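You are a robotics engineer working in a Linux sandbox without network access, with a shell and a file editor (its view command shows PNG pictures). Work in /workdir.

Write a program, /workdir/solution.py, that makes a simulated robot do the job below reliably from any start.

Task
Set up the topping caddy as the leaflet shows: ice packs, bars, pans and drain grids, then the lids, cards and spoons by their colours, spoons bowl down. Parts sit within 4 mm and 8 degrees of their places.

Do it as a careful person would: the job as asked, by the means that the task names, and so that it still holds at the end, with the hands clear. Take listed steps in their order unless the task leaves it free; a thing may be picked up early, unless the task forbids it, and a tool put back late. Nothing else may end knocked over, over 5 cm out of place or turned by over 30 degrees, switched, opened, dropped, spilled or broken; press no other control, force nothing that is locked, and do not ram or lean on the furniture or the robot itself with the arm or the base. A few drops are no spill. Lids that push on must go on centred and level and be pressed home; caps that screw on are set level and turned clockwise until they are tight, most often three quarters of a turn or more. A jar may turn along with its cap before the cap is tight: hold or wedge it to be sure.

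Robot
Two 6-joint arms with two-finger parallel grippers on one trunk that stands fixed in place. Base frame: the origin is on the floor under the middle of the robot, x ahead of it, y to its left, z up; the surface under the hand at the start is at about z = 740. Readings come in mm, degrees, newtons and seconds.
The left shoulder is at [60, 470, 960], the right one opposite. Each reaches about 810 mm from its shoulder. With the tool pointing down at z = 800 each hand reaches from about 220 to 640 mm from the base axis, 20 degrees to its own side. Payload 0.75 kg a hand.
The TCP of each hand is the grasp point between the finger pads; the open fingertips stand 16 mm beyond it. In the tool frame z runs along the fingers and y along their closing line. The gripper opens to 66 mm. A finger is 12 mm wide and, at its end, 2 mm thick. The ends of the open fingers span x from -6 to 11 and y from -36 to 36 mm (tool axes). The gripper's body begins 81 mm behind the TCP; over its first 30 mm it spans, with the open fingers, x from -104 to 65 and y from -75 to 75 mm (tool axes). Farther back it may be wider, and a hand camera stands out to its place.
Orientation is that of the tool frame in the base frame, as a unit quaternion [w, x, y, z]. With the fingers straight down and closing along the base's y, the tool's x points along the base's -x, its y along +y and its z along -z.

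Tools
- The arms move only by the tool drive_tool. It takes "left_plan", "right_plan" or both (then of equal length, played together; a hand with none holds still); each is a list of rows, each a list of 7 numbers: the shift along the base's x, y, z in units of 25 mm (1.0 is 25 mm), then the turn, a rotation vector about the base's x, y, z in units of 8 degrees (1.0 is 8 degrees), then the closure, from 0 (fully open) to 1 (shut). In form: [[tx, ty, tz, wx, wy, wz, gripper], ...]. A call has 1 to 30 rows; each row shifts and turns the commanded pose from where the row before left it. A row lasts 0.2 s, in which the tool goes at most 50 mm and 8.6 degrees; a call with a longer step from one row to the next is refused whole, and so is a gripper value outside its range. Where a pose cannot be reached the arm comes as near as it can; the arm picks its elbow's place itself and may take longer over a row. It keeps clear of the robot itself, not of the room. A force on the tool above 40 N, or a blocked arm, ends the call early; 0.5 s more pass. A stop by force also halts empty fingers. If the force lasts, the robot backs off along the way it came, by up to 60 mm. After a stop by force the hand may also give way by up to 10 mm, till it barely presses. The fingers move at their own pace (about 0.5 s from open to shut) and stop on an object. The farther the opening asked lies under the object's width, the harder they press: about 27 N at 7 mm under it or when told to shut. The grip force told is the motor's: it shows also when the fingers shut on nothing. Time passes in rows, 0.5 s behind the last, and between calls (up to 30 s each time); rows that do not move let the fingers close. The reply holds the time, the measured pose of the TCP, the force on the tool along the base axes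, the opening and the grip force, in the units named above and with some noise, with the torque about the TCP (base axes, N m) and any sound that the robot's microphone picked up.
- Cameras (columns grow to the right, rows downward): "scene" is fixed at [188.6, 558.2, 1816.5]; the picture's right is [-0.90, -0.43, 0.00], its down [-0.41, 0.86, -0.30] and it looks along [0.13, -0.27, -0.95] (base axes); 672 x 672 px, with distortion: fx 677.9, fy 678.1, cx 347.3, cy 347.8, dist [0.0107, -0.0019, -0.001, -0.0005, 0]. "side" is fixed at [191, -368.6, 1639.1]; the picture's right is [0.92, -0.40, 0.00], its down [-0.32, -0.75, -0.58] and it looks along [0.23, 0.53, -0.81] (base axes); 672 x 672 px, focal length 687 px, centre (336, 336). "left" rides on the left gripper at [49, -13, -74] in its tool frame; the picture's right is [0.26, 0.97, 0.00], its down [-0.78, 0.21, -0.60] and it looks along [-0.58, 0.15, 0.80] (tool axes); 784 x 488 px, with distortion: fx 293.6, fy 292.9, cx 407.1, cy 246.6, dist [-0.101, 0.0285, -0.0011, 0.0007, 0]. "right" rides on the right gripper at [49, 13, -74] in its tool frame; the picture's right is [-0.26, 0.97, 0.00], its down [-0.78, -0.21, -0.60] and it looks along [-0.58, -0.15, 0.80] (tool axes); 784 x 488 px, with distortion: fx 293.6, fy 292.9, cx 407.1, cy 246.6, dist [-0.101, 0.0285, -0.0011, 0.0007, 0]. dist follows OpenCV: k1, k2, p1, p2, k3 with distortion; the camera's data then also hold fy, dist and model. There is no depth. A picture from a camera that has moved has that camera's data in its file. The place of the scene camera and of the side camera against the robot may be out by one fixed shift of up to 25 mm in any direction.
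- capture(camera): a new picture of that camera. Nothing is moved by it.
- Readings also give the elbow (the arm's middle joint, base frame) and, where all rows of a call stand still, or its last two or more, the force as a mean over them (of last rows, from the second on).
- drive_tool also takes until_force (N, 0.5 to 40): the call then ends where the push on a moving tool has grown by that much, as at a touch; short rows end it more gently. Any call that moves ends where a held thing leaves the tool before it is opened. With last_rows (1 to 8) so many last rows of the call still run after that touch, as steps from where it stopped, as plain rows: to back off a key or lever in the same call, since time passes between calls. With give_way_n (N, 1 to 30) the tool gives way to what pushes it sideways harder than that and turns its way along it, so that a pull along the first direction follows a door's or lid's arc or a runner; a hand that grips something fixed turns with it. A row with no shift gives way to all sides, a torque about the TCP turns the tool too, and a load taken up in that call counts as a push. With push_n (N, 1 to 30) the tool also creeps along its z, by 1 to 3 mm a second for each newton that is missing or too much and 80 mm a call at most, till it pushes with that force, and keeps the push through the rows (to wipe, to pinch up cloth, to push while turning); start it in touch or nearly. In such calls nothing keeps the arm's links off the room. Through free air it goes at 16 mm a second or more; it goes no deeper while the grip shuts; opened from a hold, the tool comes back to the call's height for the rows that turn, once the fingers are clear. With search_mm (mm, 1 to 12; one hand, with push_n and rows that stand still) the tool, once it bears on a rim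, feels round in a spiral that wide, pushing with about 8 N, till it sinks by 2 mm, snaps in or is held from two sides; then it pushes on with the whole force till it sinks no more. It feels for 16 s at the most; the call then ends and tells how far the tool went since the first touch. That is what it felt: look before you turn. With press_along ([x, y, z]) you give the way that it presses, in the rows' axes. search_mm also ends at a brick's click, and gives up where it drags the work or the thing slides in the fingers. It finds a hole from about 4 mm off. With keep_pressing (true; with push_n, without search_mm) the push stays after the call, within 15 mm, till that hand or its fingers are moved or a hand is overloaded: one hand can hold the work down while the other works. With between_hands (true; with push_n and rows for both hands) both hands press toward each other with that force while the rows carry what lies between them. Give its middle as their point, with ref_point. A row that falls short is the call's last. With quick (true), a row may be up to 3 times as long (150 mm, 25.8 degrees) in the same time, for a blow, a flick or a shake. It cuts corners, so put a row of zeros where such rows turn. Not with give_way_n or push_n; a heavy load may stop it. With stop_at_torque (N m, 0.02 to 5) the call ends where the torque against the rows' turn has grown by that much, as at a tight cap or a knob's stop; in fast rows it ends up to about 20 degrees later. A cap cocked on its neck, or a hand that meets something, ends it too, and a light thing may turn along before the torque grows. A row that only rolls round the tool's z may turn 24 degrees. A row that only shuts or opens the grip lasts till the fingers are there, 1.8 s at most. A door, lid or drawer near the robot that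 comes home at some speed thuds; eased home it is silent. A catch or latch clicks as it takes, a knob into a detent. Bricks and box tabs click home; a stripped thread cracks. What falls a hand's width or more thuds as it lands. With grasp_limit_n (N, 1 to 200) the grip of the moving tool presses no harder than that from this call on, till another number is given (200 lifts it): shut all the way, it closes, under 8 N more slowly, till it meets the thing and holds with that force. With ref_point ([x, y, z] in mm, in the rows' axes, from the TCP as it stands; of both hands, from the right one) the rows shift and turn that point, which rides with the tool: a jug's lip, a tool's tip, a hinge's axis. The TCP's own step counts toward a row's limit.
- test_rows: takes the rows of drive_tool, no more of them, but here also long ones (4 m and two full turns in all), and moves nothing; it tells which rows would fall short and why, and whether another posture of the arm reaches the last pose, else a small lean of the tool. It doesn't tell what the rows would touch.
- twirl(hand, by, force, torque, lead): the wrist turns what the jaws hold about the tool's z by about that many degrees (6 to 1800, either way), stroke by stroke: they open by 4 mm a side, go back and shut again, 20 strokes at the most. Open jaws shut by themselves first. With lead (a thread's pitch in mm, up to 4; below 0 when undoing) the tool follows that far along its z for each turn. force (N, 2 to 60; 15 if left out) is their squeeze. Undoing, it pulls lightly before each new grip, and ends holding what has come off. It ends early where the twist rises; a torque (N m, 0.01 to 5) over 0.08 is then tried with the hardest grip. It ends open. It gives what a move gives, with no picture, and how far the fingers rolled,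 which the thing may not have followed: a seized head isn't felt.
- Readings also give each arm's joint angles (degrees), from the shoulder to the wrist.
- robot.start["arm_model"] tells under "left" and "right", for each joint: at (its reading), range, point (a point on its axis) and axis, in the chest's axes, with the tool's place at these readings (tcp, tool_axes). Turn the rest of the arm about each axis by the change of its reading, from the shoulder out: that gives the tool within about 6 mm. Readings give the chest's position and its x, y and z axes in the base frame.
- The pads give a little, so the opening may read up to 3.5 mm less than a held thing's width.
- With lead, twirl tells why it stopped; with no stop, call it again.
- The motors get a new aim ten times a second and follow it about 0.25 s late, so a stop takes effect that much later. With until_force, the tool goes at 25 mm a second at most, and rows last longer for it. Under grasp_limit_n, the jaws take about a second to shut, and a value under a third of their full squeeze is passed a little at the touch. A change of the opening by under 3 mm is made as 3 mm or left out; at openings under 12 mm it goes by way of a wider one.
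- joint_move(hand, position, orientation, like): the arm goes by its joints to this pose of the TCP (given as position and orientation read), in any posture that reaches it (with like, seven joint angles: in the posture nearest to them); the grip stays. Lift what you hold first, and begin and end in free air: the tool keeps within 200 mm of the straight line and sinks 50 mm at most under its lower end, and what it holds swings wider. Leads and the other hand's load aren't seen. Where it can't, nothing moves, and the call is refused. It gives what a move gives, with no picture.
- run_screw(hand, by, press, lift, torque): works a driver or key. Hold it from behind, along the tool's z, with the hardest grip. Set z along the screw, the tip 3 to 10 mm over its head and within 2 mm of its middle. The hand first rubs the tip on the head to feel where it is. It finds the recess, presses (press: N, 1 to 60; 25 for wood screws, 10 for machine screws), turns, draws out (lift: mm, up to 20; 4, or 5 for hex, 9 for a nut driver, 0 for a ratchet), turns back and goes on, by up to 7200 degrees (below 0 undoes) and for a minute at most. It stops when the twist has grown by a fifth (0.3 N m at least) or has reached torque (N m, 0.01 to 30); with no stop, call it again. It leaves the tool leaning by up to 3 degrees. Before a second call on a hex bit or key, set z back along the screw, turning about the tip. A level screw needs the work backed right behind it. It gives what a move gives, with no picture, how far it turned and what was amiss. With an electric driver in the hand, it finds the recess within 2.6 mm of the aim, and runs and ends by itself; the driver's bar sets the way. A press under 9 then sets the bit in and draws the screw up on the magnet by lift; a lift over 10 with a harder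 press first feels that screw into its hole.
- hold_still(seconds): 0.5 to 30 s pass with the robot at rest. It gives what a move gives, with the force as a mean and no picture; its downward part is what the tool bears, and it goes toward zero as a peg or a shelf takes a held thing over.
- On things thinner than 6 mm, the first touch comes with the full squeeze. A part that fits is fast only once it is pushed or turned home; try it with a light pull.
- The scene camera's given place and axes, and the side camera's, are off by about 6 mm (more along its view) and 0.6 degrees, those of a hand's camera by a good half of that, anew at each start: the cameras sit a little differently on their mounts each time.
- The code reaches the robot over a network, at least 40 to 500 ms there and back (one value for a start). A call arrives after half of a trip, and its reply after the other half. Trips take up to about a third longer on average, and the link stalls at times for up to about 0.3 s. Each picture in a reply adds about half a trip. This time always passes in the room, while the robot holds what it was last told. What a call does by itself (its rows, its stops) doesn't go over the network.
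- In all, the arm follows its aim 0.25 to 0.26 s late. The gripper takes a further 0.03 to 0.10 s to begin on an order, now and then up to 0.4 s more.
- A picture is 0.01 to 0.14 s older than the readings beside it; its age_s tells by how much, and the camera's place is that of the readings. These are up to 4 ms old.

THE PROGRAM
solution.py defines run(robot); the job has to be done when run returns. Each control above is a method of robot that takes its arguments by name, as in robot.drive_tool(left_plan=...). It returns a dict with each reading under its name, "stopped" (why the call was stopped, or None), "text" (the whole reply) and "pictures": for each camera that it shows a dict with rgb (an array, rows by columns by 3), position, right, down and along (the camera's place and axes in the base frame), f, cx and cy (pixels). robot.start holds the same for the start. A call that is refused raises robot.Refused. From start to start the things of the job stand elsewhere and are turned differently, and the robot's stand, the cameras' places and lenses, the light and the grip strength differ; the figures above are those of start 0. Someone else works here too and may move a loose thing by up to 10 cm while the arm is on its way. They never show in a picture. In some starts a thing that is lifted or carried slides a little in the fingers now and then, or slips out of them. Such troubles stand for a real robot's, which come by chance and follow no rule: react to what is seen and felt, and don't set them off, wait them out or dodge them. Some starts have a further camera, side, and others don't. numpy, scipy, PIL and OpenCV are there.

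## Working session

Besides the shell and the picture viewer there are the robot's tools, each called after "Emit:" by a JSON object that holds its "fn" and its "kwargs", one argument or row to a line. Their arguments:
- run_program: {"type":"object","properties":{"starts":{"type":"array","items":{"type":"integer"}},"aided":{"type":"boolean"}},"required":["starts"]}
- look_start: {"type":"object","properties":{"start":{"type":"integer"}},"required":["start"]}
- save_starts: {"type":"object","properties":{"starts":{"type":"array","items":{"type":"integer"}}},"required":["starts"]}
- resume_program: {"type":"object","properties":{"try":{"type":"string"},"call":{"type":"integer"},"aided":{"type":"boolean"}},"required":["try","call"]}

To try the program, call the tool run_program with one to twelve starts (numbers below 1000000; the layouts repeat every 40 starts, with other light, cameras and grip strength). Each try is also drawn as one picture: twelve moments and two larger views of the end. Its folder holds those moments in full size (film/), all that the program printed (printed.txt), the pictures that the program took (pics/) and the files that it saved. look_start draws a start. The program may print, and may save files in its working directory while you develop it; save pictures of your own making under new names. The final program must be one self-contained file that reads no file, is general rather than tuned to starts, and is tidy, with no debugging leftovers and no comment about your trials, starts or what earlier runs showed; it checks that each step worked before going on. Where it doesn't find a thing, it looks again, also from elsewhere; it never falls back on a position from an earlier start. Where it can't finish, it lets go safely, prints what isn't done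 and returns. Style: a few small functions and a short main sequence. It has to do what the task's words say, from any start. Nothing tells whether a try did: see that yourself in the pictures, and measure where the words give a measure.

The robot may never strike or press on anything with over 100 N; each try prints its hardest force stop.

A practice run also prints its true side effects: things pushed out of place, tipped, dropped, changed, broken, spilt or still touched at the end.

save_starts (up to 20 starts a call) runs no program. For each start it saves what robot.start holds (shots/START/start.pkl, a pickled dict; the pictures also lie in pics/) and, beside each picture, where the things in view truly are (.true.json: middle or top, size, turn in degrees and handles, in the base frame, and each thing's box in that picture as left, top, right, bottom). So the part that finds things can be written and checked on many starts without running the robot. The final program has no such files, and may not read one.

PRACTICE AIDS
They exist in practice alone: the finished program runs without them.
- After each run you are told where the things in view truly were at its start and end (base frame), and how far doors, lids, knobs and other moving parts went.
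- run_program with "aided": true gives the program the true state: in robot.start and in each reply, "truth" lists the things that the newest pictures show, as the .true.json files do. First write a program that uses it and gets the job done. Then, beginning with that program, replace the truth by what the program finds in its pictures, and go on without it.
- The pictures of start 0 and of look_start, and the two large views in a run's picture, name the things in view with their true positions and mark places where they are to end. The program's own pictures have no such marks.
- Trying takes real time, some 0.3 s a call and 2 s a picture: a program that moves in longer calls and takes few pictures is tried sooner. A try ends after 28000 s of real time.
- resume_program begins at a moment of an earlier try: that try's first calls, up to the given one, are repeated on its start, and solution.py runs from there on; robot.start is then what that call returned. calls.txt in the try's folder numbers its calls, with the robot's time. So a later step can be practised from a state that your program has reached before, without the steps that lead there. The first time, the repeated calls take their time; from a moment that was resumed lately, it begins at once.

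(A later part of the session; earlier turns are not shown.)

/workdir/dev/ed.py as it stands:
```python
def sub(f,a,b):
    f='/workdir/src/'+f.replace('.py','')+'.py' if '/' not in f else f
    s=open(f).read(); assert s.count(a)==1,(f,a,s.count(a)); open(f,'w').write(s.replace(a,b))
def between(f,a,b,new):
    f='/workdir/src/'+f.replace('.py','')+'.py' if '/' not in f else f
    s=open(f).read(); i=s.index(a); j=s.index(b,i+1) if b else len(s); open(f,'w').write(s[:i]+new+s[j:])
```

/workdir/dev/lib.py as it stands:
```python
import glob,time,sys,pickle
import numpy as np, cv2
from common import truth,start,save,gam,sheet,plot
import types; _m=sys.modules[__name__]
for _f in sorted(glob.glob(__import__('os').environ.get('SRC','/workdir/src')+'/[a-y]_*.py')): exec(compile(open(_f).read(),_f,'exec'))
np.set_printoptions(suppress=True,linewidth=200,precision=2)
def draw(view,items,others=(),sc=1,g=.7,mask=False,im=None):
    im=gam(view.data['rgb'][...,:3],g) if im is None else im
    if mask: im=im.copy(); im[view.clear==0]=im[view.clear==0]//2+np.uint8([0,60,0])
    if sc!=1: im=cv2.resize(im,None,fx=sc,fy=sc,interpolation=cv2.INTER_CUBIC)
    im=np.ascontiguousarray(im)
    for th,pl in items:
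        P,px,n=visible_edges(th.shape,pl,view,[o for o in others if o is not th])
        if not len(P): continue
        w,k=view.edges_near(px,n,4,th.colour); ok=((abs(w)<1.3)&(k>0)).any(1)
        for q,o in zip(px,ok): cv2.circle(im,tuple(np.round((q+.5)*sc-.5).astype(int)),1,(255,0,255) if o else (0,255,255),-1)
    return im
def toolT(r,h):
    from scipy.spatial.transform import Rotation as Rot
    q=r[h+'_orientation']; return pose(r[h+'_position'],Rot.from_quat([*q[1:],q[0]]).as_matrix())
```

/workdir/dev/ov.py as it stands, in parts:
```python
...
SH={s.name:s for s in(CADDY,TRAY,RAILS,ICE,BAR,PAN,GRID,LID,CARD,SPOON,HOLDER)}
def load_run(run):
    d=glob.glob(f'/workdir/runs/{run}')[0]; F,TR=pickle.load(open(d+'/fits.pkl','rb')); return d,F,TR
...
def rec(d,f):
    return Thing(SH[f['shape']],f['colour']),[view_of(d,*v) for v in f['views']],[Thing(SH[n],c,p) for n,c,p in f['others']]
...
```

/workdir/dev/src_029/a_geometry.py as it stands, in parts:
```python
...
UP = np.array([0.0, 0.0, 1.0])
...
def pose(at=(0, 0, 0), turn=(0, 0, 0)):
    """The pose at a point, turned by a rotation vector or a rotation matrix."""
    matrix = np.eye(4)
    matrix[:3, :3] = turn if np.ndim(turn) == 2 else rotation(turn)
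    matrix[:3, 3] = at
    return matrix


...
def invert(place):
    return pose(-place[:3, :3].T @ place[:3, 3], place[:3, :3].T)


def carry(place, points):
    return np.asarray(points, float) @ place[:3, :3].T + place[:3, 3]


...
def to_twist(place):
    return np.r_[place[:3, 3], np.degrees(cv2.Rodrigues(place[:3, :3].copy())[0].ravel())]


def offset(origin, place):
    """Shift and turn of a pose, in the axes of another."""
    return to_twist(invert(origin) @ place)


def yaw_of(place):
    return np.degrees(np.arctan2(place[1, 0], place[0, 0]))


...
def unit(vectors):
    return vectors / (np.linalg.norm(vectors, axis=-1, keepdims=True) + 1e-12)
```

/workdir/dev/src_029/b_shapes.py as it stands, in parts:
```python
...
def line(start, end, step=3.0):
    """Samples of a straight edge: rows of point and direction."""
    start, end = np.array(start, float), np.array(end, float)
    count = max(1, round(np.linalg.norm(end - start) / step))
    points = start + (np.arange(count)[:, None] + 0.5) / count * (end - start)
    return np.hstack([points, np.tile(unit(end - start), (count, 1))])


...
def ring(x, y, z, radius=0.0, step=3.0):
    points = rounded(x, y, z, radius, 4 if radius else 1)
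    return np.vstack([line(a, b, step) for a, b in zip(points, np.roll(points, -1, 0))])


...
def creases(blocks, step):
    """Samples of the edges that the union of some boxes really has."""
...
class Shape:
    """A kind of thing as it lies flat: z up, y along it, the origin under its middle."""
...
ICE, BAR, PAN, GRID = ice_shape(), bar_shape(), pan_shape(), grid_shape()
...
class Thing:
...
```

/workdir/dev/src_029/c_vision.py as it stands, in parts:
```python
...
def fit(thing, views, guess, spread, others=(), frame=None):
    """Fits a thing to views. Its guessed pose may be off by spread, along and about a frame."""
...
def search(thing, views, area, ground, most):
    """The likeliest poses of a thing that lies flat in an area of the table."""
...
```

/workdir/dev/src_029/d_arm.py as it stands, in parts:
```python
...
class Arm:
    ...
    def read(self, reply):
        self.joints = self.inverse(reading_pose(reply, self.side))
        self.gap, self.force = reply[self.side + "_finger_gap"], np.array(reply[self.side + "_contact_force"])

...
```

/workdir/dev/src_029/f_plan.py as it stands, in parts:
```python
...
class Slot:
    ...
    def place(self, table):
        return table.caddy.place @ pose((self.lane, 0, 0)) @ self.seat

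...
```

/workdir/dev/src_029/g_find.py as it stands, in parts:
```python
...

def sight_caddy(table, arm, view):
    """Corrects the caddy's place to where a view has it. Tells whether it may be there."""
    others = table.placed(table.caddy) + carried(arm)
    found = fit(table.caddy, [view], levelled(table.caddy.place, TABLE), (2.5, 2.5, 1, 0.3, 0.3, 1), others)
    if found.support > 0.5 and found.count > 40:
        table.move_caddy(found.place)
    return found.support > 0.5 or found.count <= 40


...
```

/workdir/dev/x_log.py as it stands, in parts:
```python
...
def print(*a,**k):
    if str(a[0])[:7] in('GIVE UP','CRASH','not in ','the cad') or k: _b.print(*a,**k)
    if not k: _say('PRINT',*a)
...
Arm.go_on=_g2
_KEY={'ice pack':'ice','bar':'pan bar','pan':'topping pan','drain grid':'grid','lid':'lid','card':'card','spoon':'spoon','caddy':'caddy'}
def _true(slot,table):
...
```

```bash
cd /workdir; sed -n 1,250p src/c_vision.py
```

```text
# ---------------------------------------------------------------- pictures

CHANNELS = {"red": [0], "green": [1], "blue": [2], "yellow": [0, 1]}
RANDOM = np.random.default_rng(0)
BLOOM = 0.3    # by how many mm a thing may look larger or smaller than it is


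def camera_pose(data):
    return pose(data["position"], squared_up([data["right"], data["down"], data["along"]]))


def tint(rgb, colour):
    """How strongly each pixel has a colour, whatever its brightness."""
    high = rgb[..., CHANNELS[colour]].min(-1)
    low = np.delete(rgb, CHANNELS[colour], -1).max(-1)
    if colour == "red":    # a dull yellow is not a red
        low = low + np.maximum(rgb[..., 1] - rgb[..., 2], 0) / 2
    return (high - low) / (high + low + 20) - (0.1 if colour == "yellow" else 0)


def slopes(image):
    return [cv2.Sobel(image, -1, *order, scale=1 / 8) for order in ((1, 0), (0, 1))]


def edge_tensor(rgb):
    """Products xx, xy and yy of the brightness slopes, relative to the local brightness."""
    light = cv2.GaussianBlur(rgb, (0, 0), 4) + 30
    x, y = (slope / light for slope in slopes(cv2.GaussianBlur(rgb, (0, 0), 0.8)))
    return np.dstack([(x * x).mean(2), (x * y).mean(2), (y * y).mean(2)])


def sample(image, pixels, how=cv2.INTER_LINEAR):
    return cv2.remap(image, pixels.astype(np.float32), None, how, borderMode=cv2.BORDER_REPLICATE)


def look_up(image, pixels):
    spot = np.clip(np.rint(pixels), 0, np.array(image.shape[::-1]) - 1).astype(int)
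    return image[spot[..., 1], spot[..., 0]]


class View:
    """A picture, the pose of its camera and the pixels that the fingers leave clear."""

    def __init__(self, data, place, fingers=(), joints=None):
        self.data, self.place, self.joints = data, place, joints
        self.rgb = np.ascontiguousarray(data["rgb"][..., :3])
        self.clear = np.zeros(self.rgb.shape[:2], np.uint8)
        self.clear[3:-3, 3:-3] = 1
        self.known = np.zeros_like(self.clear)    # edges to be passed over: a bit for each of eight directions
        self.layers = {}
        if len(fingers):
            self.clear &= ~self.covered(fingers)

    def seen_from(self, place):
        """The same picture, with its camera's pose given in another frame."""
        view = object.__new__(View)
        view.__dict__.update(self.__dict__, place=place)
        return view

    def covered(self, pieces):
        """The pixels behind convex pieces that are given in the camera's axes."""
        mask = np.zeros_like(self.clear)
        for piece in pieces:
            pairs = np.array(list(itertools.combinations(piece, 2)))
            share = np.linspace(0, 1, 12)[:, None, None]
            points = (pairs[:, 0] * share + pairs[:, 1] * (1 - share)).reshape(-1, 3)
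            points = points[points[:, 2] > 3]
            hull = cv2.convexHull((points[:, :2] / points[:, 2:]).astype(np.float32))[:, 0]
            rim = np.vstack([np.linspace(a, b, 20) for a, b in zip(hull, np.roll(hull, -1, 0))])
            cv2.fillPoly(mask, [self.project(np.c_[rim, np.ones(len(rim))]).astype(np.int32)], 1)
        return cv2.dilate(mask, np.ones((9, 9), np.uint8))

    def project(self, points):
        """Pixels of points that are given in the camera's axes."""
        depth = np.maximum(points[..., 2], 1e-3)
        x, y = points[..., 0] / depth, points[..., 1] / depth
        k1, k2, p1, p2, k3 = self.data.get("dist", np.zeros(5))
        r = np.minimum(x * x + y * y, 3.5)
        scale = 1 + r * (k1 + r * (k2 + r * k3))
        u = x * scale + 2 * p1 * x * y + p2 * (r + 2 * x * x)
        v = y * scale + 2 * p2 * x * y + p1 * (r + 2 * y * y)
        u, v = self.data["f"] * u, self.data.get("fy", self.data["f"]) * v
        return np.clip(np.stack([u + self.data["cx"], v + self.data["cy"]], -1), -9000, 9000)

    def pixels(self, points):
        return self.project(carry(invert(self.place), points))

    def shows(self, pixels):
        return look_up(self.clear, pixels) > 0

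    def is_new(self, pixels, normals):
        sectors = np.floor(np.arctan2(normals[..., 1], normals[..., 0]) * 8 / np.pi).astype(int) % 8
        return self.shows(pixels) & (look_up(self.known, pixels) >> sectors & 1 == 0)

    def without(self, pixels, normals):
        """The same picture, less some edges."""
        rest, along = self.seen_from(self.place), normals[:, ::-1] * (6, -6)
        strokes = np.int32(np.stack([pixels - along, pixels + along], 1).round())
        for sector, angle in enumerate(np.arange(0.5, 8) * np.pi / 8):
            runs_so = abs(normals @ (np.cos(angle), np.sin(angle))) > 0.9
            rest.known = rest.known | cv2.polylines(np.zeros_like(self.clear), strokes[runs_so], False, 1 << sector, 4)
        return rest

    def layer(self, colour):
        """The slopes of a colour, or without one the edge tensor, and their noise level."""
        if colour not in self.layers:
            self.layers.clear()
            if colour:
                layer = np.dstack(slopes(cv2.GaussianBlur(tint(np.float32(self.rgb), colour), (0, 0), 0.9)))
                self.layers[colour] = layer, 0.015
            else:
                layer = edge_tensor(np.float32(self.rgb))
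                noise = np.sqrt(np.median((layer[..., 0] + layer[..., 2])[self.clear > 0]))
                self.layers[colour] = layer, 1.6 * noise + 0.002
        return self.layers[colour]

    def edges_near(self, pixels, normals, reach, colour):
        """Where edges cross the normals through some pixels: their distances and weights."""
        layer, noise = self.layer(colour)
        steps = np.arange(-reach - 1, reach + 1.1, 1.0 if reach > 8 else 0.5)
        x, y = normals[:, :1], normals[:, 1:]
        track = pixels[:, None] + steps[:, None] * normals[:, None]
        aside = 1.5 * np.hstack([-y, x])[:, None]
        values = sum(sample(layer, track + k * aside, cv2.INTER_CUBIC) for k in (-1, 0, 1)) / 3
        if colour:
            across = -(values[..., 0] * x + values[..., 1] * y)
            whole = np.hypot(values[..., 0], values[..., 1])
        else:
            across = values[..., 0] * x * x + 2 * values[..., 1] * x * y + values[..., 2] * y * y
            across, whole = np.sqrt(abs(across)), np.sqrt(abs(values[..., 0] + values[..., 2]))
        before, here, after = across[:, :-2], across[:, 1:-1], across[:, 2:]
        peak = (here > before) & (here >= after) & (here > noise) & (here > 0.9 * whole[:, 1:-1])
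        weight = peak * self.is_new(track[:, 1:-1], normals[:, None]) * here / (abs(here) + 2 * noise)
        nudge = 0.5 * (before - after) / np.minimum(before - 2 * here + after, -1e-9)
        where = steps[1:-1] + np.clip(nudge, -0.5, 0.5) * (steps[1] - steps[0])
        best = np.argsort(-weight, 1)[:, :2 + int(reach // 5)]
        return np.take_along_axis(where, best, 1), np.take_along_axis(weight, best, 1)


# ---------------------------------------------------------------- fitting a shape to pictures

def hidden(points, eye, blocks, margin):
    """Whether boxes, grown by a margin, stand between points and the eye."""
    rays = (eye - points)[:, None] + 1e-9
    a = (blocks[:, 0] - margin - points[:, None]) / rays
    b = (blocks[:, 1] + margin - points[:, None]) / rays
    enter, leave = np.minimum(a, b).max(2), np.maximum(a, b).min(2)
    return ((enter < leave) & (leave > 1e-3) & (enter < 1)).any(1)


def outline(hulls, in_camera):
    """Samples of the outline of convex pieces, running clockwise in the picture."""
    def flat(points):
        points = carry(in_camera, points)
        return points[:, :2] / np.maximum(points[:, 2:], 1)

    rims = [hull[cv2.convexHull(flat(hull).astype(np.float32), returnPoints=False)[:, 0]]
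            for hull in hulls]
    samples = []
    for rim in rims:
        ends = np.roll(rim, -1, 0)
        run = np.r_[0, np.cumsum(np.linalg.norm(flat(ends) - flat(rim), axis=1))]
        spots = np.linspace(0, run[-1], int(np.clip(run[-1] * 80, 40, 160)), endpoint=False)
        side = np.searchsorted(run, spots, "right") - 1
        share = (spots - run[side]) / (run[side + 1] - run[side])
        edge = np.hstack([rim[side] + share[:, None] * (ends - rim)[side], unit(ends - rim)[side]])
        for other in (flat(other) for other in rims if other is not rim):
            along, to = np.roll(other, -1, 0) - other, flat(edge[:, :3])[:, None] - other
            edge = edge[(along[:, 0] * to[..., 1] < along[:, 1] * to[..., 0]).any(1)]
        samples.append(edge)
    return np.vstack(samples)


def facing_edges(shape, in_camera):
    """The samples of a shape's edges that a camera sees."""
    if shape.hulls:
        return outline(shape.hulls, in_camera)
    return shape.edges[~hidden(shape.edges[:, :3], invert(in_camera)[:3, 3], shape.blocks, -0.4)]


def visible_edges(shape, place, view, others):
    """The points of a shape's edges that a view should show, with their pixels and normals."""
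    eye, edges = view.place[:3, 3], facing_edges(shape, invert(view.place) @ place)
    points = carry(place, edges[:, :3])
    pixels = view.pixels(points)
    along = view.pixels(carry(place, edges[:, :3] + 0.1 * edges[:, 3:])) - pixels
    keep = view.shows(pixels) & (carry(invert(view.place), points)[:, 2] > 20)
    keep &= np.linalg.norm(along, axis=1) > (0 if shape.hulls else 0.03)
    for other in others:
        back = invert(other.place)
        local, local_eye = carry(back, points), carry(back, eye)
        near = np.flatnonzero(keep & hidden(local, local_eye, other.shape.bounds[None], 1))
        keep[near] = ~hidden(local[near], local_eye, other.shape.blocks, 0.5)
    along = unit(along[keep])
    return points[keep], pixels[keep], np.c_[along[:, 1], -along[:, 0]]


def edge_gains(view, points, pixels, normals, frame, body):
    """How far edge points move along their normals as a body shifts, turns in a frame, or swells."""
    pull = np.stack([((view.pixels(points + 0.05 * axis) - pixels) * normals).sum(1) / 0.05 for axis in np.eye(3)], 1)
    bounds, local = body.shape.bounds, carry(invert(body.place), points)
    swell = (pull @ body.place[:3, :3]) * (2 * local - bounds.sum(0)) / (bounds[1] - bounds[0])
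    pull = pull @ frame[:3, :3]
    return np.c_[pull, np.radians(np.cross(carry(invert(frame), points), pull)), swell.sum(1)]


@dataclass
class Fit:
    place: np.ndarray
    support: float = 0.0            # the share of the expected edges that the pictures show
    count: int = 0                  # how many edge points were expected
    certainty: np.ndarray = None    # the pose's information matrix, from the pictures alone

    @property
    def evidence(self):
        return self.count * (self.support - 0.45)


def snap(twists, gains, where, weight, spread, blurs):
    """Draws each of many pose guesses onto the edges near it; gives the best and its certainty."""
    pairs = (gains[:, :, None] * gains[:, None]).reshape(len(gains), -1)
    for blur in blurs:
        miss = where - (twists @ gains.T)[..., None]
        near = weight / (1 + (miss / blur) ** 2) ** 2
        total = near.sum(2) + 1e-9
        trust = total / (total + 0.3) / (2 * max(blur, 1) ** 2)
        goal = (near * where).sum(2) / total
        certainty = (trust @ pairs).reshape(-1, len(spread), len(spread))
        twists = np.linalg.solve(certainty + np.diag(spread ** -2), ((trust * goal) @ gains)[..., None])[..., 0]
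    best = np.argmax(near.max(2).sum(1) - 0.01 * len(gains) * ((twists / spread) ** 2).sum(1))
    return twists[best], certainty[best]


def fit(thing, views, guess, spread, others=(), frame=None):
    """Fits a thing to views. Its guessed pose may be off by spread, along and about a frame."""
    frame = guess if frame is None else frame
    spread, twist = np.r_[spread, BLOOM], np.zeros(7)
    result, tolerance = Fit(guess), 2 if thing.colour and len(views) > 1 else 1.3
    for share, tries in ((1.0, 120), (0.35, 40), (0.05, 1), (0.0, 1)):
        seen = [(view, *visible_edges(thing.shape, result.place, view, others)) for view in views]
        seen = [entry for entry in seen if len(entry[1])]
        if sum(len(entry[1]) for entry in seen) < 12:
            return Fit(guess)
        gains = np.vstack([edge_gains(*entry, frame, Thing(thing.shape, place=result.place)) for entry in seen])
        blur = share * np.percentile(np.linalg.norm(gains * spread, axis=1), 80)
        reach = np.clip(np.ceil(2.5 * blur), 4, 45)
        where, weight = map(np.vstack, zip(*(view.edges_near(pixels, normals, reach, thing.colour)
                                             for view, _, pixels, normals in seen)))
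```

```bash
cd /workdir; sed -n 1,215p src/b_shapes.py
```

```text
# ---------------------------------------------------------------- shapes

def box(x, y, z):
    """A box from three spans; a single number spans that far to both sides of zero."""
    return np.array([(-s, s) if np.isscalar(s) else sorted(s) for s in (x, y, z)], float).T


def corners(block):
    return np.array(list(itertools.product(*block.T)))


def line(start, end, step=3.0):
    """Samples of a straight edge: rows of point and direction."""
    start, end = np.array(start, float), np.array(end, float)
    count = max(1, round(np.linalg.norm(end - start) / step))
    points = start + (np.arange(count)[:, None] + 0.5) / count * (end - start)
    return np.hstack([points, np.tile(unit(end - start), (count, 1))])


def rounded(x, y, z, radius, facets=5):
    """The corner points of a level rectangle with round corners."""
    points = []
    for quarter, (sx, sy) in enumerate([(1, 1), (-1, 1), (-1, -1), (1, -1)]):
        for angle in np.radians(90 * quarter + np.linspace(0, 90, facets)):
            points.append((sx * (x - radius) + radius * np.cos(angle),
                           sy * (y - radius) + radius * np.sin(angle), z))
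    return np.array(points)


def ring(x, y, z, radius=0.0, step=3.0):
    points = rounded(x, y, z, radius, 4 if radius else 1)
    return np.vstack([line(a, b, step) for a, b in zip(points, np.roll(points, -1, 0))])


def walls(outer, inner, z, at=(0, 0)):
    """The four boxes between two rectangles, each given by its half sizes."""
    sides = [box((s * inner[0], s * outer[0]), outer[1], z) for s in (-1, 1)]
    sides += [box(outer[0], (s * inner[1], s * outer[1]), z) for s in (-1, 1)]
    return [side + (*at, 0) for side in sides]


def creases(blocks, step):
    """Samples of the edges that the union of some boxes really has."""
    blocks, samples = np.array(blocks), []
    for block in blocks:
        for a, b in itertools.combinations(corners(block), 2):
            if np.count_nonzero(a - b) != 1 or np.linalg.norm(a - b) < 5:
                continue
            edge = line(a, b, step)
            u, v = 0.2 * np.eye(3)[a == b]
            around = edge[:, None, None, :3] + np.array([u + v, u - v, v - u, -u - v])[:, None]
            filled = ((around > blocks[:, 0]) & (around < blocks[:, 1])).all(3).any(2).sum(1)
            samples.append(edge[filled % 2 == 1])
    return np.vstack(samples)


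@dataclass(eq=False)
class Shape:
    """A kind of thing as it lies flat: z up, y along it, the origin under its middle."""
    name: str
    blocks: list                # boxes that fill it roughly
    edges: np.ndarray = None    # grey things are known by their edges,
    hulls: list = None          # coloured things by the outline of their convex pieces
    marks: np.ndarray = None    # the level edges, or the points in and around it, to search for
    turns: tuple = (0, 180)     # the turns about z that leave it the same,
    rolls: tuple = (0,)         # and those about y that leave its outline the same

    def __post_init__(self):
        self.blocks = np.array(self.blocks)
        self.bounds = np.array([self.blocks[:, 0].min(0), self.blocks[:, 1].max(0)])


def in_and_around(inside, around):
    return np.vstack([np.c_[inside, np.full(len(inside), 1 / len(inside))],
                      np.c_[around, np.full(len(around), -1 / len(around))]])


LANES = {"yellow": -76.0, "green": 0.0, "red": 76.0}    # along the caddy, as on the leaflet


def caddy_shape():
    blocks = [box(122, (-108, 94), (0, 12)), *walls((122, 67.7), (108.2, 53.6), (0, 58))]
    for side in (-1, 1):
        blocks += [box((side * 108.2, side * 122), 67.7, (58, 70)),
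                   box(122, (side * 63.6, side * 67.7), (58, 70))]
        blocks += [box(x, (side * 53.6, side * 67.7), (58, 70))
                   for x in ((-122, -44.8), (-31.2, 31.2), (44.8, 122))]
        blocks += [box(1.9, 43.5, (12, 15)) + (side * x, 0, 0) for x in (20.8, 79.6)]
    for x in LANES.values():
        blocks += walls((17.5, 10.5), (13.5, 6.5), (10, 70), (x, 74.1))
        blocks += walls((29, 7.5), (26.2, 2.5), (10, 26), (x, -96.1))
    edges = creases(blocks, 7)
    return Shape("caddy", blocks, edges, marks=edges[edges[:, 2] > 69.9], turns=(0,))


def tray_shape():
    blocks = [box(140, 165, (0, 4)), *walls((140, 165), (135, 160), (0, 12))]
    edges = [ring(138.5, 163.5, 11.7, 15, 8), ring(135, 160, 11.7, 12, 8), ring(135, 160, 4.2, 12, 8)]
    return Shape("tray", blocks, np.vstack(edges), marks=ring(140, 165, 10, 15, 16))


def rails_shape():
    """The strips in a tray that the spoons and bars lie on."""
    blocks = [box((20, 130), (y - 2.5, y + 2.5), (4, 10)) for y in (37.5, 107.5)]
    blocks += [box((62, 128), (y - 2.5, y + 2.5), (4, 10)) for y in (-45.5, -125.5)]
    return Shape("rails", blocks, creases(blocks, 4))


def smooth_box(block, radius, corner):
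    """The corner points of a box with rounded edges."""
    (x, y, z), middle = (block[1] - block[0]) / 2, block.mean(0)
    levels = [(radius * (1 - np.cos(a)), z - radius * (1 - np.sin(a))) for a in np.radians([0, 30, 60, 90])]
    return middle + np.vstack([rounded(x - inset, y - inset, side * height, corner - inset)
                               for inset, height in levels for side in (-1, 1)])


def ice_shape():
    blocks = [box(25, 47.5, (0, 20))]
    marks = in_and_around(ring(21, 43, 14, 0, 12)[:, :3], ring(33, 55, 14, 0, 14)[:, :3])
    return Shape("ice pack", blocks, hulls=[smooth_box(blocks[0], 4, 5.5)], marks=marks, rolls=(0, 180))


def bar_shape():
    blocks = [box(6, 62.5, (0, 12))]
    ends = creases(blocks, 0.8)
    edges = [ends[abs(ends[:, 4]) < 0.5], *(line((x, -60, z), (x, 60, z), 4) for x in (-6, 6) for z in (0, 12))]
    marks = [line((x, -60, 12), (x, 60, 12), 6) for x in (-6, 6)] + [line((-5, y, 12), (5, y, 12), 1) for y in (-62.5, 62.5)]
    return Shape("bar", blocks, np.vstack(edges), marks=np.vstack(marks), rolls=(0, 90, 180, 270))


def pan_shape():
    blocks = [box(29.5, 51, (0, 3)), *walls((29.5, 51), (27, 48.5), (0, 39)),
              *walls((35, 57.5), (27, 48.5), (36, 39)), *walls((35, 57.5), (32.3, 54.8), (36, 50))]
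    edges = [ring(35, 57.5, 50, 9), ring(32.3, 54.8, 50, 6.5), ring(27, 48.5, 39, 7),
             ring(35, 57.5, 36, 9), ring(29.5, 51, 0, 7)]
    return Shape("pan", blocks, np.vstack(edges), marks=np.vstack(edges[:3])[::3])


def grid_shape():
    blocks = [box(12, 2.5, (9, 29)), box(24.5, 46, (6, 9)), *(box((side * 21.5, side * 24.5), 46, (0, 9)) for side in (-1, 1))]
    slots, underside = (np.vstack([line((-20, y + side, z), (20, y + side, z), 5)
                                   for y in 8.6 * np.arange(-4.5, 5) for side in (-1.25, 1.25)]) for z in (9, 6))
    plate, tab = ring(24.5, 46, 9), creases(blocks[:1], 3)
    return Shape("drain grid", blocks, np.vstack([plate, slots, tab[tab[:, 2] > 10], underside]),
                 marks=np.vstack([plate[::2], slots[::3]]))


def lid_shape():
    blocks = [box(31, 53.5, (0, 8)), box(35, 57.5, (8, 11)), box(6, 20, (11, 29))]
    hulls = [np.vstack([rounded(35, 57.5, z, 7.5) for z in (8, 11)]),
             np.vstack([rounded(31, 53.5, z, 6) for z in (0, 8)]), corners(blocks[2])]
    marks = in_and_around(ring(30, 52, 10, 0, 14)[:, :3], ring(41, 63, 10, 0, 16)[:, :3])
    return Shape("lid", blocks, hulls=hulls, marks=marks)


def card_shape():
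    blocks = [box(25, 1.5, (0, 40))]
    inside = [(x, 0, z) for x in np.linspace(-22, 22, 7) for z in (19, 37)]
    around = [(x, 0, z) for x in (-31, 31) for z in (19, 37)] + [(x, 0, 52) for x in (-16, 0, 16)]
    around += [(x, 0, -14) for x in (-16, 0, 16)]
    return Shape("card", blocks, hulls=[corners(blocks[0])], marks=in_and_around(inside, around), rolls=(0, 180))


def spoon_shape():
    """The bowl lies at -y with its hollow up."""
    blocks = [box(6, (-30, 62.5), (2.5, 7.5)), box(12, (-62.5, -28), (0.5, 8.5))]
    bowl = [(11.9 * size * np.cos(a), 17.4 * size * np.sin(a) - 45.1, z)
            for a in np.radians(np.arange(0, 360, 15)) for size, z in ((1, 8.3), (0.95, 4.5), (0.55, 0.5))]
    inside = [(0, y, 6) for y in range(-20, 60, 9)] + [(x, -46, 8) for x in (-8, -8, 8, 8)]
    around = [(x, y, 6) for x in (-12, 12) for y in range(-15, 60, 14)] + [(0, 69, 6), (0, -69, 6)]
    return Shape("spoon", blocks, hulls=[smooth_box(blocks[0], 1.5, 1.6), np.array(bowl)],
                 marks=in_and_around(inside, around), turns=(0,))


CADDY, TRAY, RAILS = caddy_shape(), tray_shape(), rails_shape()
ICE, BAR, PAN, GRID = ice_shape(), bar_shape(), pan_shape(), grid_shape()
LID, CARD, SPOON = lid_shape(), card_shape(), spoon_shape()
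HOLDER = Shape("card holder", [box(20, (side * 2, side * 7.5), (0, 14)) for side in (-1, 1)])


@dataclass(eq=False)
class Thing:
    shape: Shape
    colour: str = None
    place: np.ndarray = None    # None while it is held or lost
    near: np.ndarray = None     # the point where it was last known to be
    lost_at: np.ndarray = None  # its pose, while it is not seen there any more
    setbacks: int = 0           # how often a step with it has gone wrong

    def __str__(self):
        return f"{self.colour or ''} {self.shape.name}".strip()


# One finger in tool axes, with y counted from its pad.
TIP = 16.0
FINGER_EDGES = [((7.5, 0, 16), (-2.3, 0, 16)), ((-2.3, 0, 16), (-25.8, 6.4, -52)),
                ((7.25, 2.2, 16), (19.2, 26.6, -42)), ((7.5, 0, 16), (18.7, 6.2, -42)),
                ((1.85, 1.6, -4), (-18.2, 7.2, -56)), ((1.85, 1.6, -4), (9.8, 6.25, -45))]
FINGER_PIECES = [
    np.array([(7.5, 0, 16), (-2.3, 0, 16), (7.3, 2.2, 16), (-2.3, 2.2, 16), (18.7, 6.2, -42),
              (19.2, 26.6, -42), (-25.8, 6.4, -52), (-25.8, 30, -52)]),
    np.array([(14 + 13.2 * np.cos(a), y, 13.2 * np.sin(a) - 53)
              for a in np.radians(np.arange(0, 360, 30)) for y in (7, 29)]),
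    np.array([(x, y, z) for x, z in ((-28, -52), (18, -52), (22, -81), (-28, -81)) for y in (6.5, 30)])]


def both_fingers(points, gap):
    return [(np.asarray(points) + (0, gap / 2, 0)) * (1, side, 1) for side in (-1, 1)]


def fingers_shape(gap):
    edges = [line(*ends, 2) for edge in FINGER_EDGES for ends in both_fingers(edge, gap)]
    return Shape("fingers", [box(1, 1, (-100, -99))], np.vstack(edges))
```

```bash
cd /workdir/dev; cat > g1.py <<'E'
from ov import *
import copy
NEW=copy.copy(GRID); NEW.edges=np.vstack([GRID.edges,*(line((s*24.5,-46,0),(s*24.5,46,0),3) for s in(-1,1))])
rows=[]
for run in sys.argv[1:]:
  for dd in sorted(glob.glob(f'/workdir/runs/{run}*')):
    d,F,TR=load_run(dd.split('/')[-1])
    for i,f in enumerate(F):
        if f['shape']!='drain grid' or f['who'] not in('fit_about','refit','take'): continue
        sp=tuple(f['spread'])
        if sp not in((4,0.6,4,1.5,12,1.5),(6,6,7,11,11,8)): continue
        th,vs,ot=rec(d,f)
        out=[]
        for sh in(GRID,NEW):
            r=fit(Thing(sh),vs,f['guess'],f['spread'],ot,f['frame'])
            out.append((r.support,r.count,to_twist(invert(f['frame'])@r.place@invert(f['guess'])@f['frame']),r.place))
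        rows.append((f['who'],out[0][0],out[1][0]))
        dlt=offset(out[0][3],out[1][3])
        if abs(dlt[:3]).max()>1.2 or abs(dlt[3:]).max()>3: print(d[-7:],i,f['who'],len(vs),'%.2f/%d'%out[0][:2],out[0][2].round(1),'%.2f/%d'%out[1][:2],out[1][2].round(1))
for w in('fit_about','refit'):
    a=np.array([r[1:] for r in rows if r[0]==w]); print(w,len(a),np.percentile(a,[5,25,50],axis=0).round(2).tolist())
E
timeout 550 python g1.py 029 2>&1 | cut -c1-170
```

```text
tart167 318 fit_about 1 0.77/220 [ 5.3  0.1 -2.7 -0.1  0.5  0.2] 0.88/225 [-0.1  0.  -0.3 -0.1  0.1  0.3]
tart167 373 refit 2 0.89/291 [-2.4 -3.   0.7  0.   0.1  0.3] 0.57/285 [ 5.6 -3.   0.7 -0.   0.1  0.2]
tart176 314 fit_about 1 0.79/222 [ 5.8  0.  -3.2  0.1 -0.2  0.1] 0.94/229 [-0.2 -0.   0.1  0.1 -0.2  0.1]
tart176 339 fit_about 1 0.86/175 [ 2.5 -0.  -0.3 -0.1  0.1 -0.1] 0.99/194 [ 0.2 -0.  -0.3 -0.  -0.7 -0.1]
tart180 670 fit_about 1 0.78/216 [ 2.8  0.1 -0.9 -0.  -8.7 -0. ] 0.92/225 [ -1.    0.   -0.1  -0.1 -10.2  -0. ]
tart180 672 fit_about 1 0.80/214 [ 3.3  0.1 -0.1 -0.1 -0.8  0.1] 0.92/225 [-0.4  0.   0.5 -0.3 -1.7  0. ]
tart180 689 fit_about 1 0.82/164 [ 0.6  0.1 -0.7  0.  -1.4 -0.1] 0.81/195 [ 1.2  0.1 -1.2  0.2 -5.4 -0.1]
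tart180 697 fit_about 1 0.83/190 [ 2.4 -0.  -0.   0.1  0.4 -0.1] 0.93/206 [ 0.1 -0.  -0.1 -0.  -0.9 -0.1]
tart180 722 fit_about 1 0.90/189 [ 2.1 -0.   4.1 -0.1  1.3  0. ] 0.95/210 [ 0.3  0.   4.   0.   0.  -0. ]
tart182 430 fit_about 1 0.79/172 [ 2.7  0.  -0.1 -0.2  0.5  0. ] 0.98/186 [-0.2  0.1  0.1 -0.3 -0.9  0. ]
tart183 299 fit_about 1 0.92/181 [ 1.4 -0.1  0.1 -0.   0.1  0. ] 0.97/204 [ 0.1 -0.  -0.1  0.1 -0.2 -0. ]
tart183 331 fit_about 1 0.77/210 [ 5.3  0.1 -2.3 -0.  -0.3 -0.1] 0.88/217 [-0.   0.   0.2 -0.1  0.4 -0. ]
tart183 333 fit_about 1 0.81/210 [ 5.3  0.1 -2.2  0.  -0.3 -0.2] 0.95/218 [ 0.6 -0.  -0.5 -0.  -0.5 -0.2]
tart184 394 fit_about 1 0.64/166 [ 1.5 -0.  -1.3 -0.2  0.2 -0. ] 0.59/191 [ 0.2  0.  -1.4 -0.1  0.2 -0. ]
tart184 398 fit_about 1 0.94/166 [ 0.4 -0.2 -0.4 -0.7  0.2 -0.1] 0.81/194 [-0.4 -0.2 -0.9 -0.6 -1.6 -0.2]
tart184 413 fit_about 1 0.63/180 [ 4.8 -0.  -1.1  0.1  0.3 -0.1] 0.60/192 [ 1.3 -0.  -0.3  0.1  0.4 -0.1]
tart184 415 fit_about 2 0.50/360 [ 4.8  0.  -1.1  0.1  0.2 -0.1] 0.49/384 [ 1.3  0.  -0.4  0.1  0.3 -0.1]
tart184 426 fit_about 1 0.75/180 [ 3.8  0.  -0.8 -0.1 -0.4 -0. ] 0.71/192 [ 0.3  0.  -0.1  0.1 -0.3  0. ]
tart184 428 fit_about 2 0.73/360 [ 3.9 -0.  -0.8 -0.2 -0.2 -0. ] 0.73/384 [ 0.5 -0.  -0.2 -0.1 -0.3 -0. ]
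tart184 434 fit_about 1 0.75/177 [-0.3  0.  -0.1  0.1 -2.   0. ] 0.90/190 [-3.1 -0.  -0.  -0.  -4.   0. ]
tart184 437 fit_about 1 0.73/172 [-0.4  0.  -0.2  0.1 -2.4  0. ] 0.89/189 [-2.9 -0.1 -0.3 -0.2 -4.7 -0. ]
tart184 440 fit_about 1 0.71/164 [-0.4 -0.  -0.2 -0.2 -3.7  0. ] 0.69/190 [-2.9  0.  -0.1  0.  -3.5  0. ]
tart184 443 fit_about 1 0.78/164 [-0.2 -0.  -0.3 -0.2 -1.9  0. ] 0.94/187 [-2.3  0.  -0.4 -0.1 -4.  -0.1]
tart184 587 fit_about 1 0.65/226 [ 5.9  0.2 -3.3 -0.1 -0.5  0.1] 0.72/229 [ 0.1  0.1  0.1 -0.1 -0.   0.1]
tart191 323 refit 2 0.89/523 [-2.2 -2.1  2.9 -0.1 -2.9  0.9] 0.71/559 [-2.3  6.5  3.  -0.4 -2.7  1. ]
tart191 351 refit 2 0.72/379 [ 1.9 -0.8  1.2  0.5 -0.   0.6] 0.86/403 [-2.3 -0.8  1.2  0.6  1.   0.7]
tart192 309 fit_about 1 0.82/200 [ 3.1 -0.1 -0.8 -0.2  0.4 -0.1] 0.96/217 [ 0.5 -0.1 -0.7  0.  -0.5 -0. ]
tart193 341 fit_about 1 0.87/167 [ 1.5 -0.   0.2  0.   0.   0. ] 0.90/187 [-0.1 -0.1 -0.  -0.2  0.9  0.1]
tart193 343 refit 2 0.89/521 [ 1.6 -1.9 -1.2  0.1 -0.   0. ] 0.71/530 [ 1.8  6.8 -1.  -0.2 -0.1  0.1]
fit_about 92 [[0.64, 0.6], [0.82, 0.87], [0.9, 0.92]]
refit 75 [[0.72, 0.67], [0.89, 0.87], [0.91, 0.91]]
```

```bash
cd /workdir/dev; python - <<'E'
from ed import *
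sub('b_shapes','''    plate, tab = ring(24.5, 46, 9), creases(blocks[:1], 3)
    return Shape("drain grid", blocks, np.vstack([plate, slots, tab[tab[:, 2] > 10], underside]),''','''    plate, tab, feet = ring(24.5, 46, 9), creases(blocks[:1], 3), [line((x, -46, 0), (x, 46, 0)) for x in (-24.5, 24.5)]
    return Shape("drain grid", blocks, np.vstack([plate, slots, tab[tab[:, 2] > 10], underside, *feet]),''')
E
cat > hv.py <<'E'
"""hv.py RUN...: truth of the load at hover against the slot, by kind (first tries)"""
import sys,glob,re,numpy as np,collections
for kind in ('ice','bar','pan','grid','lid','card','spoon'):
    ok=collections.Counter()
    for run in sys.argv[1:]:
      for d in sorted(glob.glob(f'/workdir/runs/{run}*')):
        n=0
        for l in open(d+'/log.txt'):
            if ' FILL ' in l: n=0
            if "'PLAN'" in l: seat="'seat'" in l
            if "'LOWER'" in l and kind in l.split("'")[3] and seat:
                ok[min(n,1),'True' in l.split("'true'")[0]]+=1; n+=1
    print(kind,'first',ok[0,True],'/',ok[0,True]+ok[0,False],'later',ok[1,True],'/',ok[1,True]+ok[1,False])
E
python hv.py 027 029; cd ..; cat runs/02[79]*/log.txt | grep PRINT | sed -E 's/.*PRINT //; s/(yellow|green|red|blue|left|right) //' | cut -c1-60 | sort | uniq -c | sort -rn
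```

```text
ice first 36 / 36 later 0 / 0
bar first 32 / 36 later 7 / 7
pan first 54 / 54 later 3 / 3
grid first 50 / 54 later 6 / 10
lid first 52 / 57 later 6 / 7
card first 34 / 52 later 20 / 53
spoon first 56 / 56 later 17 / 17
     50 the card did not go in
     31 the spoon does not sit right
     19 the card is not where it was
     15 the caddy is set up
     11 the pan does not sit right
      8 the drain grid did not go in
      7 the lid does not sit right
      6 the lid did not go in
      5 the drain grid does not sit right
      4 the bar did not go in
      4 the arm did not get through: out of reach
      3 the fingers met something at the spoon
      3 the card has slid in the fingers
      3 the card does not sit right
      3 the bar does not sit right
      2 the pan is not where it was
      2 the pan has slid in the fingers
      2 the lid has slid in the fingers
      2 the ice pack slipped out of the right hand
      2 the ice pack is not where it was
      2 the drain grid is not where it was
      2 the card does not get into its place
      2 the bar slipped out of the hand
      1 the spoon is not where it was
      1 the spoon is not to be found
      1 the spoon has slid in the fingers
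      1 the pan slipped out of the hand
      1 the ice pack has slid in the fingers
      1 the ice pack did not come along
      1 the fingers did not get a good hold of the ice pack
      1 the fingers did not get a good hold of the bar
      1 the drain grid has slid in the fingers
      1 the bar is not where it was
      1 the arm is held up
      1 not in place: spoon
      1 not in place: card, yellow spoon, green spoon, red spoon
      1 not in place: card, green card, red card, yellow spoon, gree
```

```bash
cd /workdir/dev; cat > hb.py <<'E'
"""hb.py RUN...: belief against truth of the load relative to the caddy at hover, in the tool's level axes"""
from ov import *
import re,collections
KEY={'ice pack':'ice','bar':'pan bar','pan':'topping pan','drain grid':'grid','lid':'lid','card':'card','spoon':'spoon'}
rows=collections.defaultdict(list)
for run in sys.argv[1:]:
  for dd in sorted(glob.glob(f'/workdir/runs/{run}*')):
    try: d,F,TR=load_run(dd.split('/')[-1])
    except Exception: continue
    L=open(d+'/log.txt').read()
    for i,f in enumerate(F):
        if f['who']!='sight_caddy' or i<2 or F[i-1]['who']!='fit_about' or F[i-2]['who']!='fit_about' or F[i-3]['who']=='fit_about' and F[i-3]['views'][0][0]['call']==f['views'][0][0]['call']: continue
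        near,far=F[i-2],F[i-1]; data,place=f['views'][0]; c=data['call']
        if near['views'][0][0]['call']!=c or near['support']<0.8 or f['support']<0.5: continue
        if far['count']*(far['support']-.45)>near['count']*(near['support']-.45)+6: continue
        tool=place@invert(data['mount']); sh=SH[near['shape']]; mid=carry(tool@near['place'],sh.bounds.mean(0))
        tr=TR.get(c) or []; cad=[t for t in tr if 'caddy' in t['name']]; ts=[t for t in tr if KEY[sh.name] in t['name']]
        if not cad or not ts: continue
        yaw=min((cad[0]['yaw']+k for k in(0,180,-180,360,-360)),key=lambda y:abs(y-yaw_of(f['place'])))
        C=pose((*cad[0]['centre'][:2],740),(0,0,yaw))@pose((0,7,0)); b=carry(invert(f['place']),mid)
        e=min((carry(invert(C),t['centre'])-b for t in ts),key=np.linalg.norm)
        if np.linalg.norm(e)>8: continue
        T=invert(f['place'])@tool; y=unit(T[:3,1]*(1,1,0)); x=np.cross(y,-UP)
        m=re.search(r"'LOWER', '[^']*', (np\.)?(True|False)",L[L.index('fit#%d '%i):])
        rows[sh.name].append((e@x,e@y,e[2],data['side']=='left',m and m[2]=='True',*to_twist(invert(near['frame'])@near['place']@invert(near['guess'])@near['frame'])[[0,2,4]],int(d.split('start')[1]),c,np.degrees(np.arcsin(T[2,0]))))
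for k,r in rows.items():
    r=np.array(r,float)
    for side in(1,0):
        a=r[r[:,3]==side]
        if len(a): print(k,'LR'[1-side],len(a),'mean',a[:,:3].mean(0).round(2),'sd',a[:,:3].std(0).round(2),'fit-taken',a[:,5:8].mean(0).round(2),a[:,5:8].std(0).round(2))
r=np.array(rows['card'],float); np.set_printoptions(precision=1,suppress=True,linewidth=200)
for ok in(0,1): print('card ok',ok); print(r[r[:,4]==ok][:,[0,1,2,5,6,7,8,9,10]])
E
timeout 280 python hb.py 026 027 028 029 | head -90
```

```text
ice pack L 46 mean [-0.38 -0.11 -0.4 ] sd [0.54 0.54 0.58] fit-taken [ 0.54 -0.09  0.32] [0.6  0.32 0.78]
bar L 16 mean [-0.62 -0.12  0.09] sd [1.1  0.55 0.86] fit-taken [ 0.53 -0.19 -0.21] [0.89 0.3  1.94]
bar R 3 mean [ 0.17 -0.19 -0.16] sd [0.12 0.7  0.26] fit-taken [-0.39 -0.17 -1.02] [0.07 0.04 2.05]
pan L 43 mean [-0.22  0.11 -0.17] sd [0.57 0.63 0.56] fit-taken [0.48 0.25 0.27] [0.61 0.23 0.37]
drain grid L 51 mean [-0.15 -0.11 -0.24] sd [0.64 0.46 0.52] fit-taken [ 0.47 -0.16 -0.07] [0.63 0.67 1.15]
drain grid R 2 mean [-0.15  0.22 -0.59] sd [0.54 1.12 0.26] fit-taken [ 0.54 -0.15 -0.25] [0.2  0.16 0.18]
lid L 57 mean [-0.38 -0.03  1.16] sd [0.84 0.64 0.67] fit-taken [ 0.15  0.07 -0.09] [0.4  0.32 1.28]
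card L 94 mean [0.51 0.17 1.2 ] sd [1.44 0.62 1.2 ] fit-taken [-0.17 -0.05  0.33] [0.58 0.12 1.01]
card R 11 mean [ 1.28 -0.55 -0.76] sd [0.56 0.18 0.43] fit-taken [ 0.31 -0.1   0.53] [0.41 0.07 1.34]
spoon L 29 mean [-0.6   0.02  0.03] sd [1.18 0.62 1.55] fit-taken [-0.21  0.13  0.4 ] [0.97 0.15 1.38]
card ok 0
[[  0.8   1.5   1.9  -0.2  -0.4  -0.6  43.  567.   -4.6]
 [  0.5  -0.3   2.4  -0.6  -0.1  -1.2  44.  614.   -9.1]
 [  0.4   0.1   2.1  -0.9  -0.1  -0.7  44.  622.   -8.6]
 [  0.6  -0.4   1.9  -0.9  -0.2  -0.2  44.  630.   -9.2]
 [  1.9   0.5   0.9   0.    0.1   0.2  59.  592.  -24.8]
 [  0.6  -0.4   1.6  -0.5  -0.1   0.3  71.  613.  -15.5]
 [ -0.3  -1.2   2.3  -0.5  -0.    1.3 111.  644.   -5.2]
 [  0.8   0.3   3.1  -0.2  -0.2   0.7 115.  546.    4. ]
 [ -0.6   0.5   0.9  -0.2  -0.1  -0.4  87.  681.   -0. ]
 [  0.9   0.1   2.   -1.   -0.1   0.5  89.  620.  -13.8]
 [  0.4  -0.8   1.5  -0.1  -0.    1.   99.  591.  -24. ]
 [  0.4   0.1   0.8  -0.2  -0.   -0.2  99.  600.  -25.2]
 [  1.7  -0.5  -1.5   0.5  -0.1   0.  124.  116.   33.8]
 [  1.7  -0.4  -0.9   0.7  -0.    1.2 124.  124.   34.8]
 [  2.3  -0.5  -0.6   1.2  -0.    2.3 124.  132.   33.7]
 [  0.8  -0.3  -0.8   0.7   0.    3.8 124.  149.   29.2]
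 [  1.4  -0.5  -0.4  -0.1  -0.2  -0.7 124.  321.   38.2]
 [  1.5  -0.7  -1.4  -0.   -0.2  -0.3 124.  330.   39.3]
 [  1.3  -0.4  -1.2  -0.   -0.2  -0.4 124.  339.   39.2]
 [  1.1  -1.   -0.6  -0.   -0.2  -0.1 124.  348.   38.8]
 [  1.   -0.6  -0.5   0.1  -0.2  -0.4 124.  357.   38.5]
 [ -0.4   1.1  -1.1  -0.5  -0.   -0.9 140.  203.   28.7]
 [  0.1   1.3  -1.6  -0.5  -0.   -0.2 140.  210.   30.4]
 [  0.4   0.6   2.1  -1.   -0.    0.3 140.  354.  -10. ]
 [  1.1   0.3   2.3  -0.5  -0.1   0.6 145.  154.    5. ]
 [ -0.3  -0.1  -0.4   0.8   0.1   0.3 150.  125.    4.3]
 [ -1.1   0.4   1.5  -0.    0.   -0.8 176.  536.   -0. ]
 [ -1.7   0.7   1.4  -0.    0.1   0.1 176.  544.    0.8]
 [ -1.6  -0.1   1.1  -0.   -0.    1.6 176.  552.   -0.4]
 [ -1.3  -0.1   1.8   0.1  -0.1   4.  176.  560.   -1.2]
 [ -1.6   0.2   1.8   0.3  -0.1   4.1 176.  568.   -4. ]
 [ -0.5   0.1   2.2  -1.4  -0.3   0.5 176.  604.    4.3]
 [ -0.6  -0.4   0.   -0.5   0.1  -0.1 180.  701.  -24.2]
 [ -0.1   0.5   1.9  -0.5  -0.1   0.5 182.  562.    4.3]
 [  0.4   1.    2.1   0.8   0.    0.  186.  535.    4.9]
 [ -0.1   1.3   1.2   0.5   0.1   1.2 186.  545.   -9.7]
 [  5.7   1.4  -2.3  -0.   -0.   -0.2 186.  598.   -3.5]
 [  5.7   1.3  -1.8  -0.1  -0.    1.7 186.  607.   -3.5]
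 [  5.    0.5  -2.    0.   -0.1   4.3 186.  616.   -5.3]
 [  5.6  -1.6   1.5   0.2   0.1  -0.1 186.  650.  -27.7]
 [  5.4  -0.7   2.    0.2  -0.1   0.1 186.  660.  -40.2]
 [  0.2   0.3   2.3   0.7  -0.1   0.6 192.  566.    4.7]
 [  0.8   1.    0.8   0.4   0.   -0.2 193.  560.    0.6]
 [ -0.6   0.5   0.6   0.1  -0.    0.6 193.  570.  -16. ]
 [  0.9  -0.2   0.8  -0.4  -0.1   0.3 193.  612.    4.8]]
card ok 1
[[   1.     0.9    1.6   -0.1   -0.2   -0.8   43.   575.    -4.2]
 [   1.2    1.     3.1   -0.6   -0.2   -0.    43.   602.    -6.1]
 [   0.5   -0.     1.9   -1.2   -0.2    0.8   44.   638.    -9.9]
 [   1.    -0.2    1.3    0.6    0.     0.5   44.   669.   -10.7]
 [   0.1    0.4    2.1    0.1   -0.2   -0.2   49.   523.   -14.8]
 [   1.7    0.8    1.5   -0.2   -0.    -0.5   49.   551.   -28.8]
 [  -0.5   -0.2   -0.7   -0.     0.    -0.6   54.   635.    10.7]
 [  -0.1    0.8    0.4    0.     0.    -0.    54.   663.    -0.4]
 [   1.3   -0.1    1.    -0.     0.1    0.3   59.   600.   -24.9]
 [   2.4   -0.5    2.2    0.    -0.1    0.1   59.   626.    -9.8]
 [  -0.7   -0.5    0.6    0.6   -0.     0.8   67.   654.   -10.5]
 [  -0.1    0.7    0.9    0.2    0.1    0.3   67.   680.   -20.3]
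 [   1.2   -0.2    1.2   -0.2   -0.1    1.1   71.   587.    -5.5]
 [   0.5    0.1    1.4   -0.5   -0.1    0.2   71.   621.   -15.5]
 [  -0.2   -1.4    1.2   -0.6   -0.1    0.8  111.   652.    -6.2]
 [  -0.3   -0.1    1.1   -0.6   -0.1    0.3  111.   678.   -15. ]
 [   2.     0.3    2.7    0.3   -0.    -0.8  115.   556.   -13.8]
 [   1.7    0.4    2.     0.1   -0.1    0.4  115.   595.   -20.6]
 [  -0.9   -0.8   -0.7    0.2   -0.    -2.3  115.  1251.    11.8]
 [   0.5    0.1    1.7    0.1   -0.1    0.6   84.   584.     5.6]
 [  -0.4    1.2   -2.8    1.9    0.5   -0.4   84.   615.   -10.5]
 [  -0.8   -0.3    1.1   -0.9   -0.2   -0.2   87.   654.    10.2]
 [  -0.1    0.8    0.3   -0.2   -0.1   -0.3   87.   689.     0.3]
 [   0.9    0.8    2.1   -0.8   -0.1    0.3   89.   628.   -15.4]
 [   0.6   -0.4    1.6   -0.2    0.    -0.3   89.   667.   -14.9]
 [  -0.4   -0.     3.     0.9    0.1   -1.    95.   589.    -0.5]
 [  -0.4   -0.1    1.2    0.1   -0.1    0.2   95.   615.     8.5]
 [   1.1    0.4    1.9   -0.8   -0.3   -0.3   95.   900.    -2.3]
 [   0.1    0.1    0.6    0.2    0.1    0.1   99.   609.   -24. ]
 [  -0.5   -0.1    0.6   -0.9   -0.1    0.7   99.   693.   -19.6]
 [   1.1   -0.6   -0.5    0.    -0.2   -0.   124.   366.    38.4]
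 [   0.8   -0.5    2.5    0.8   -0.1    0.6  131.   126.     4.8]
 [   0.    -0.6   -0.1    0.3   -0.     0.5  131.   200.   -34.6]
```

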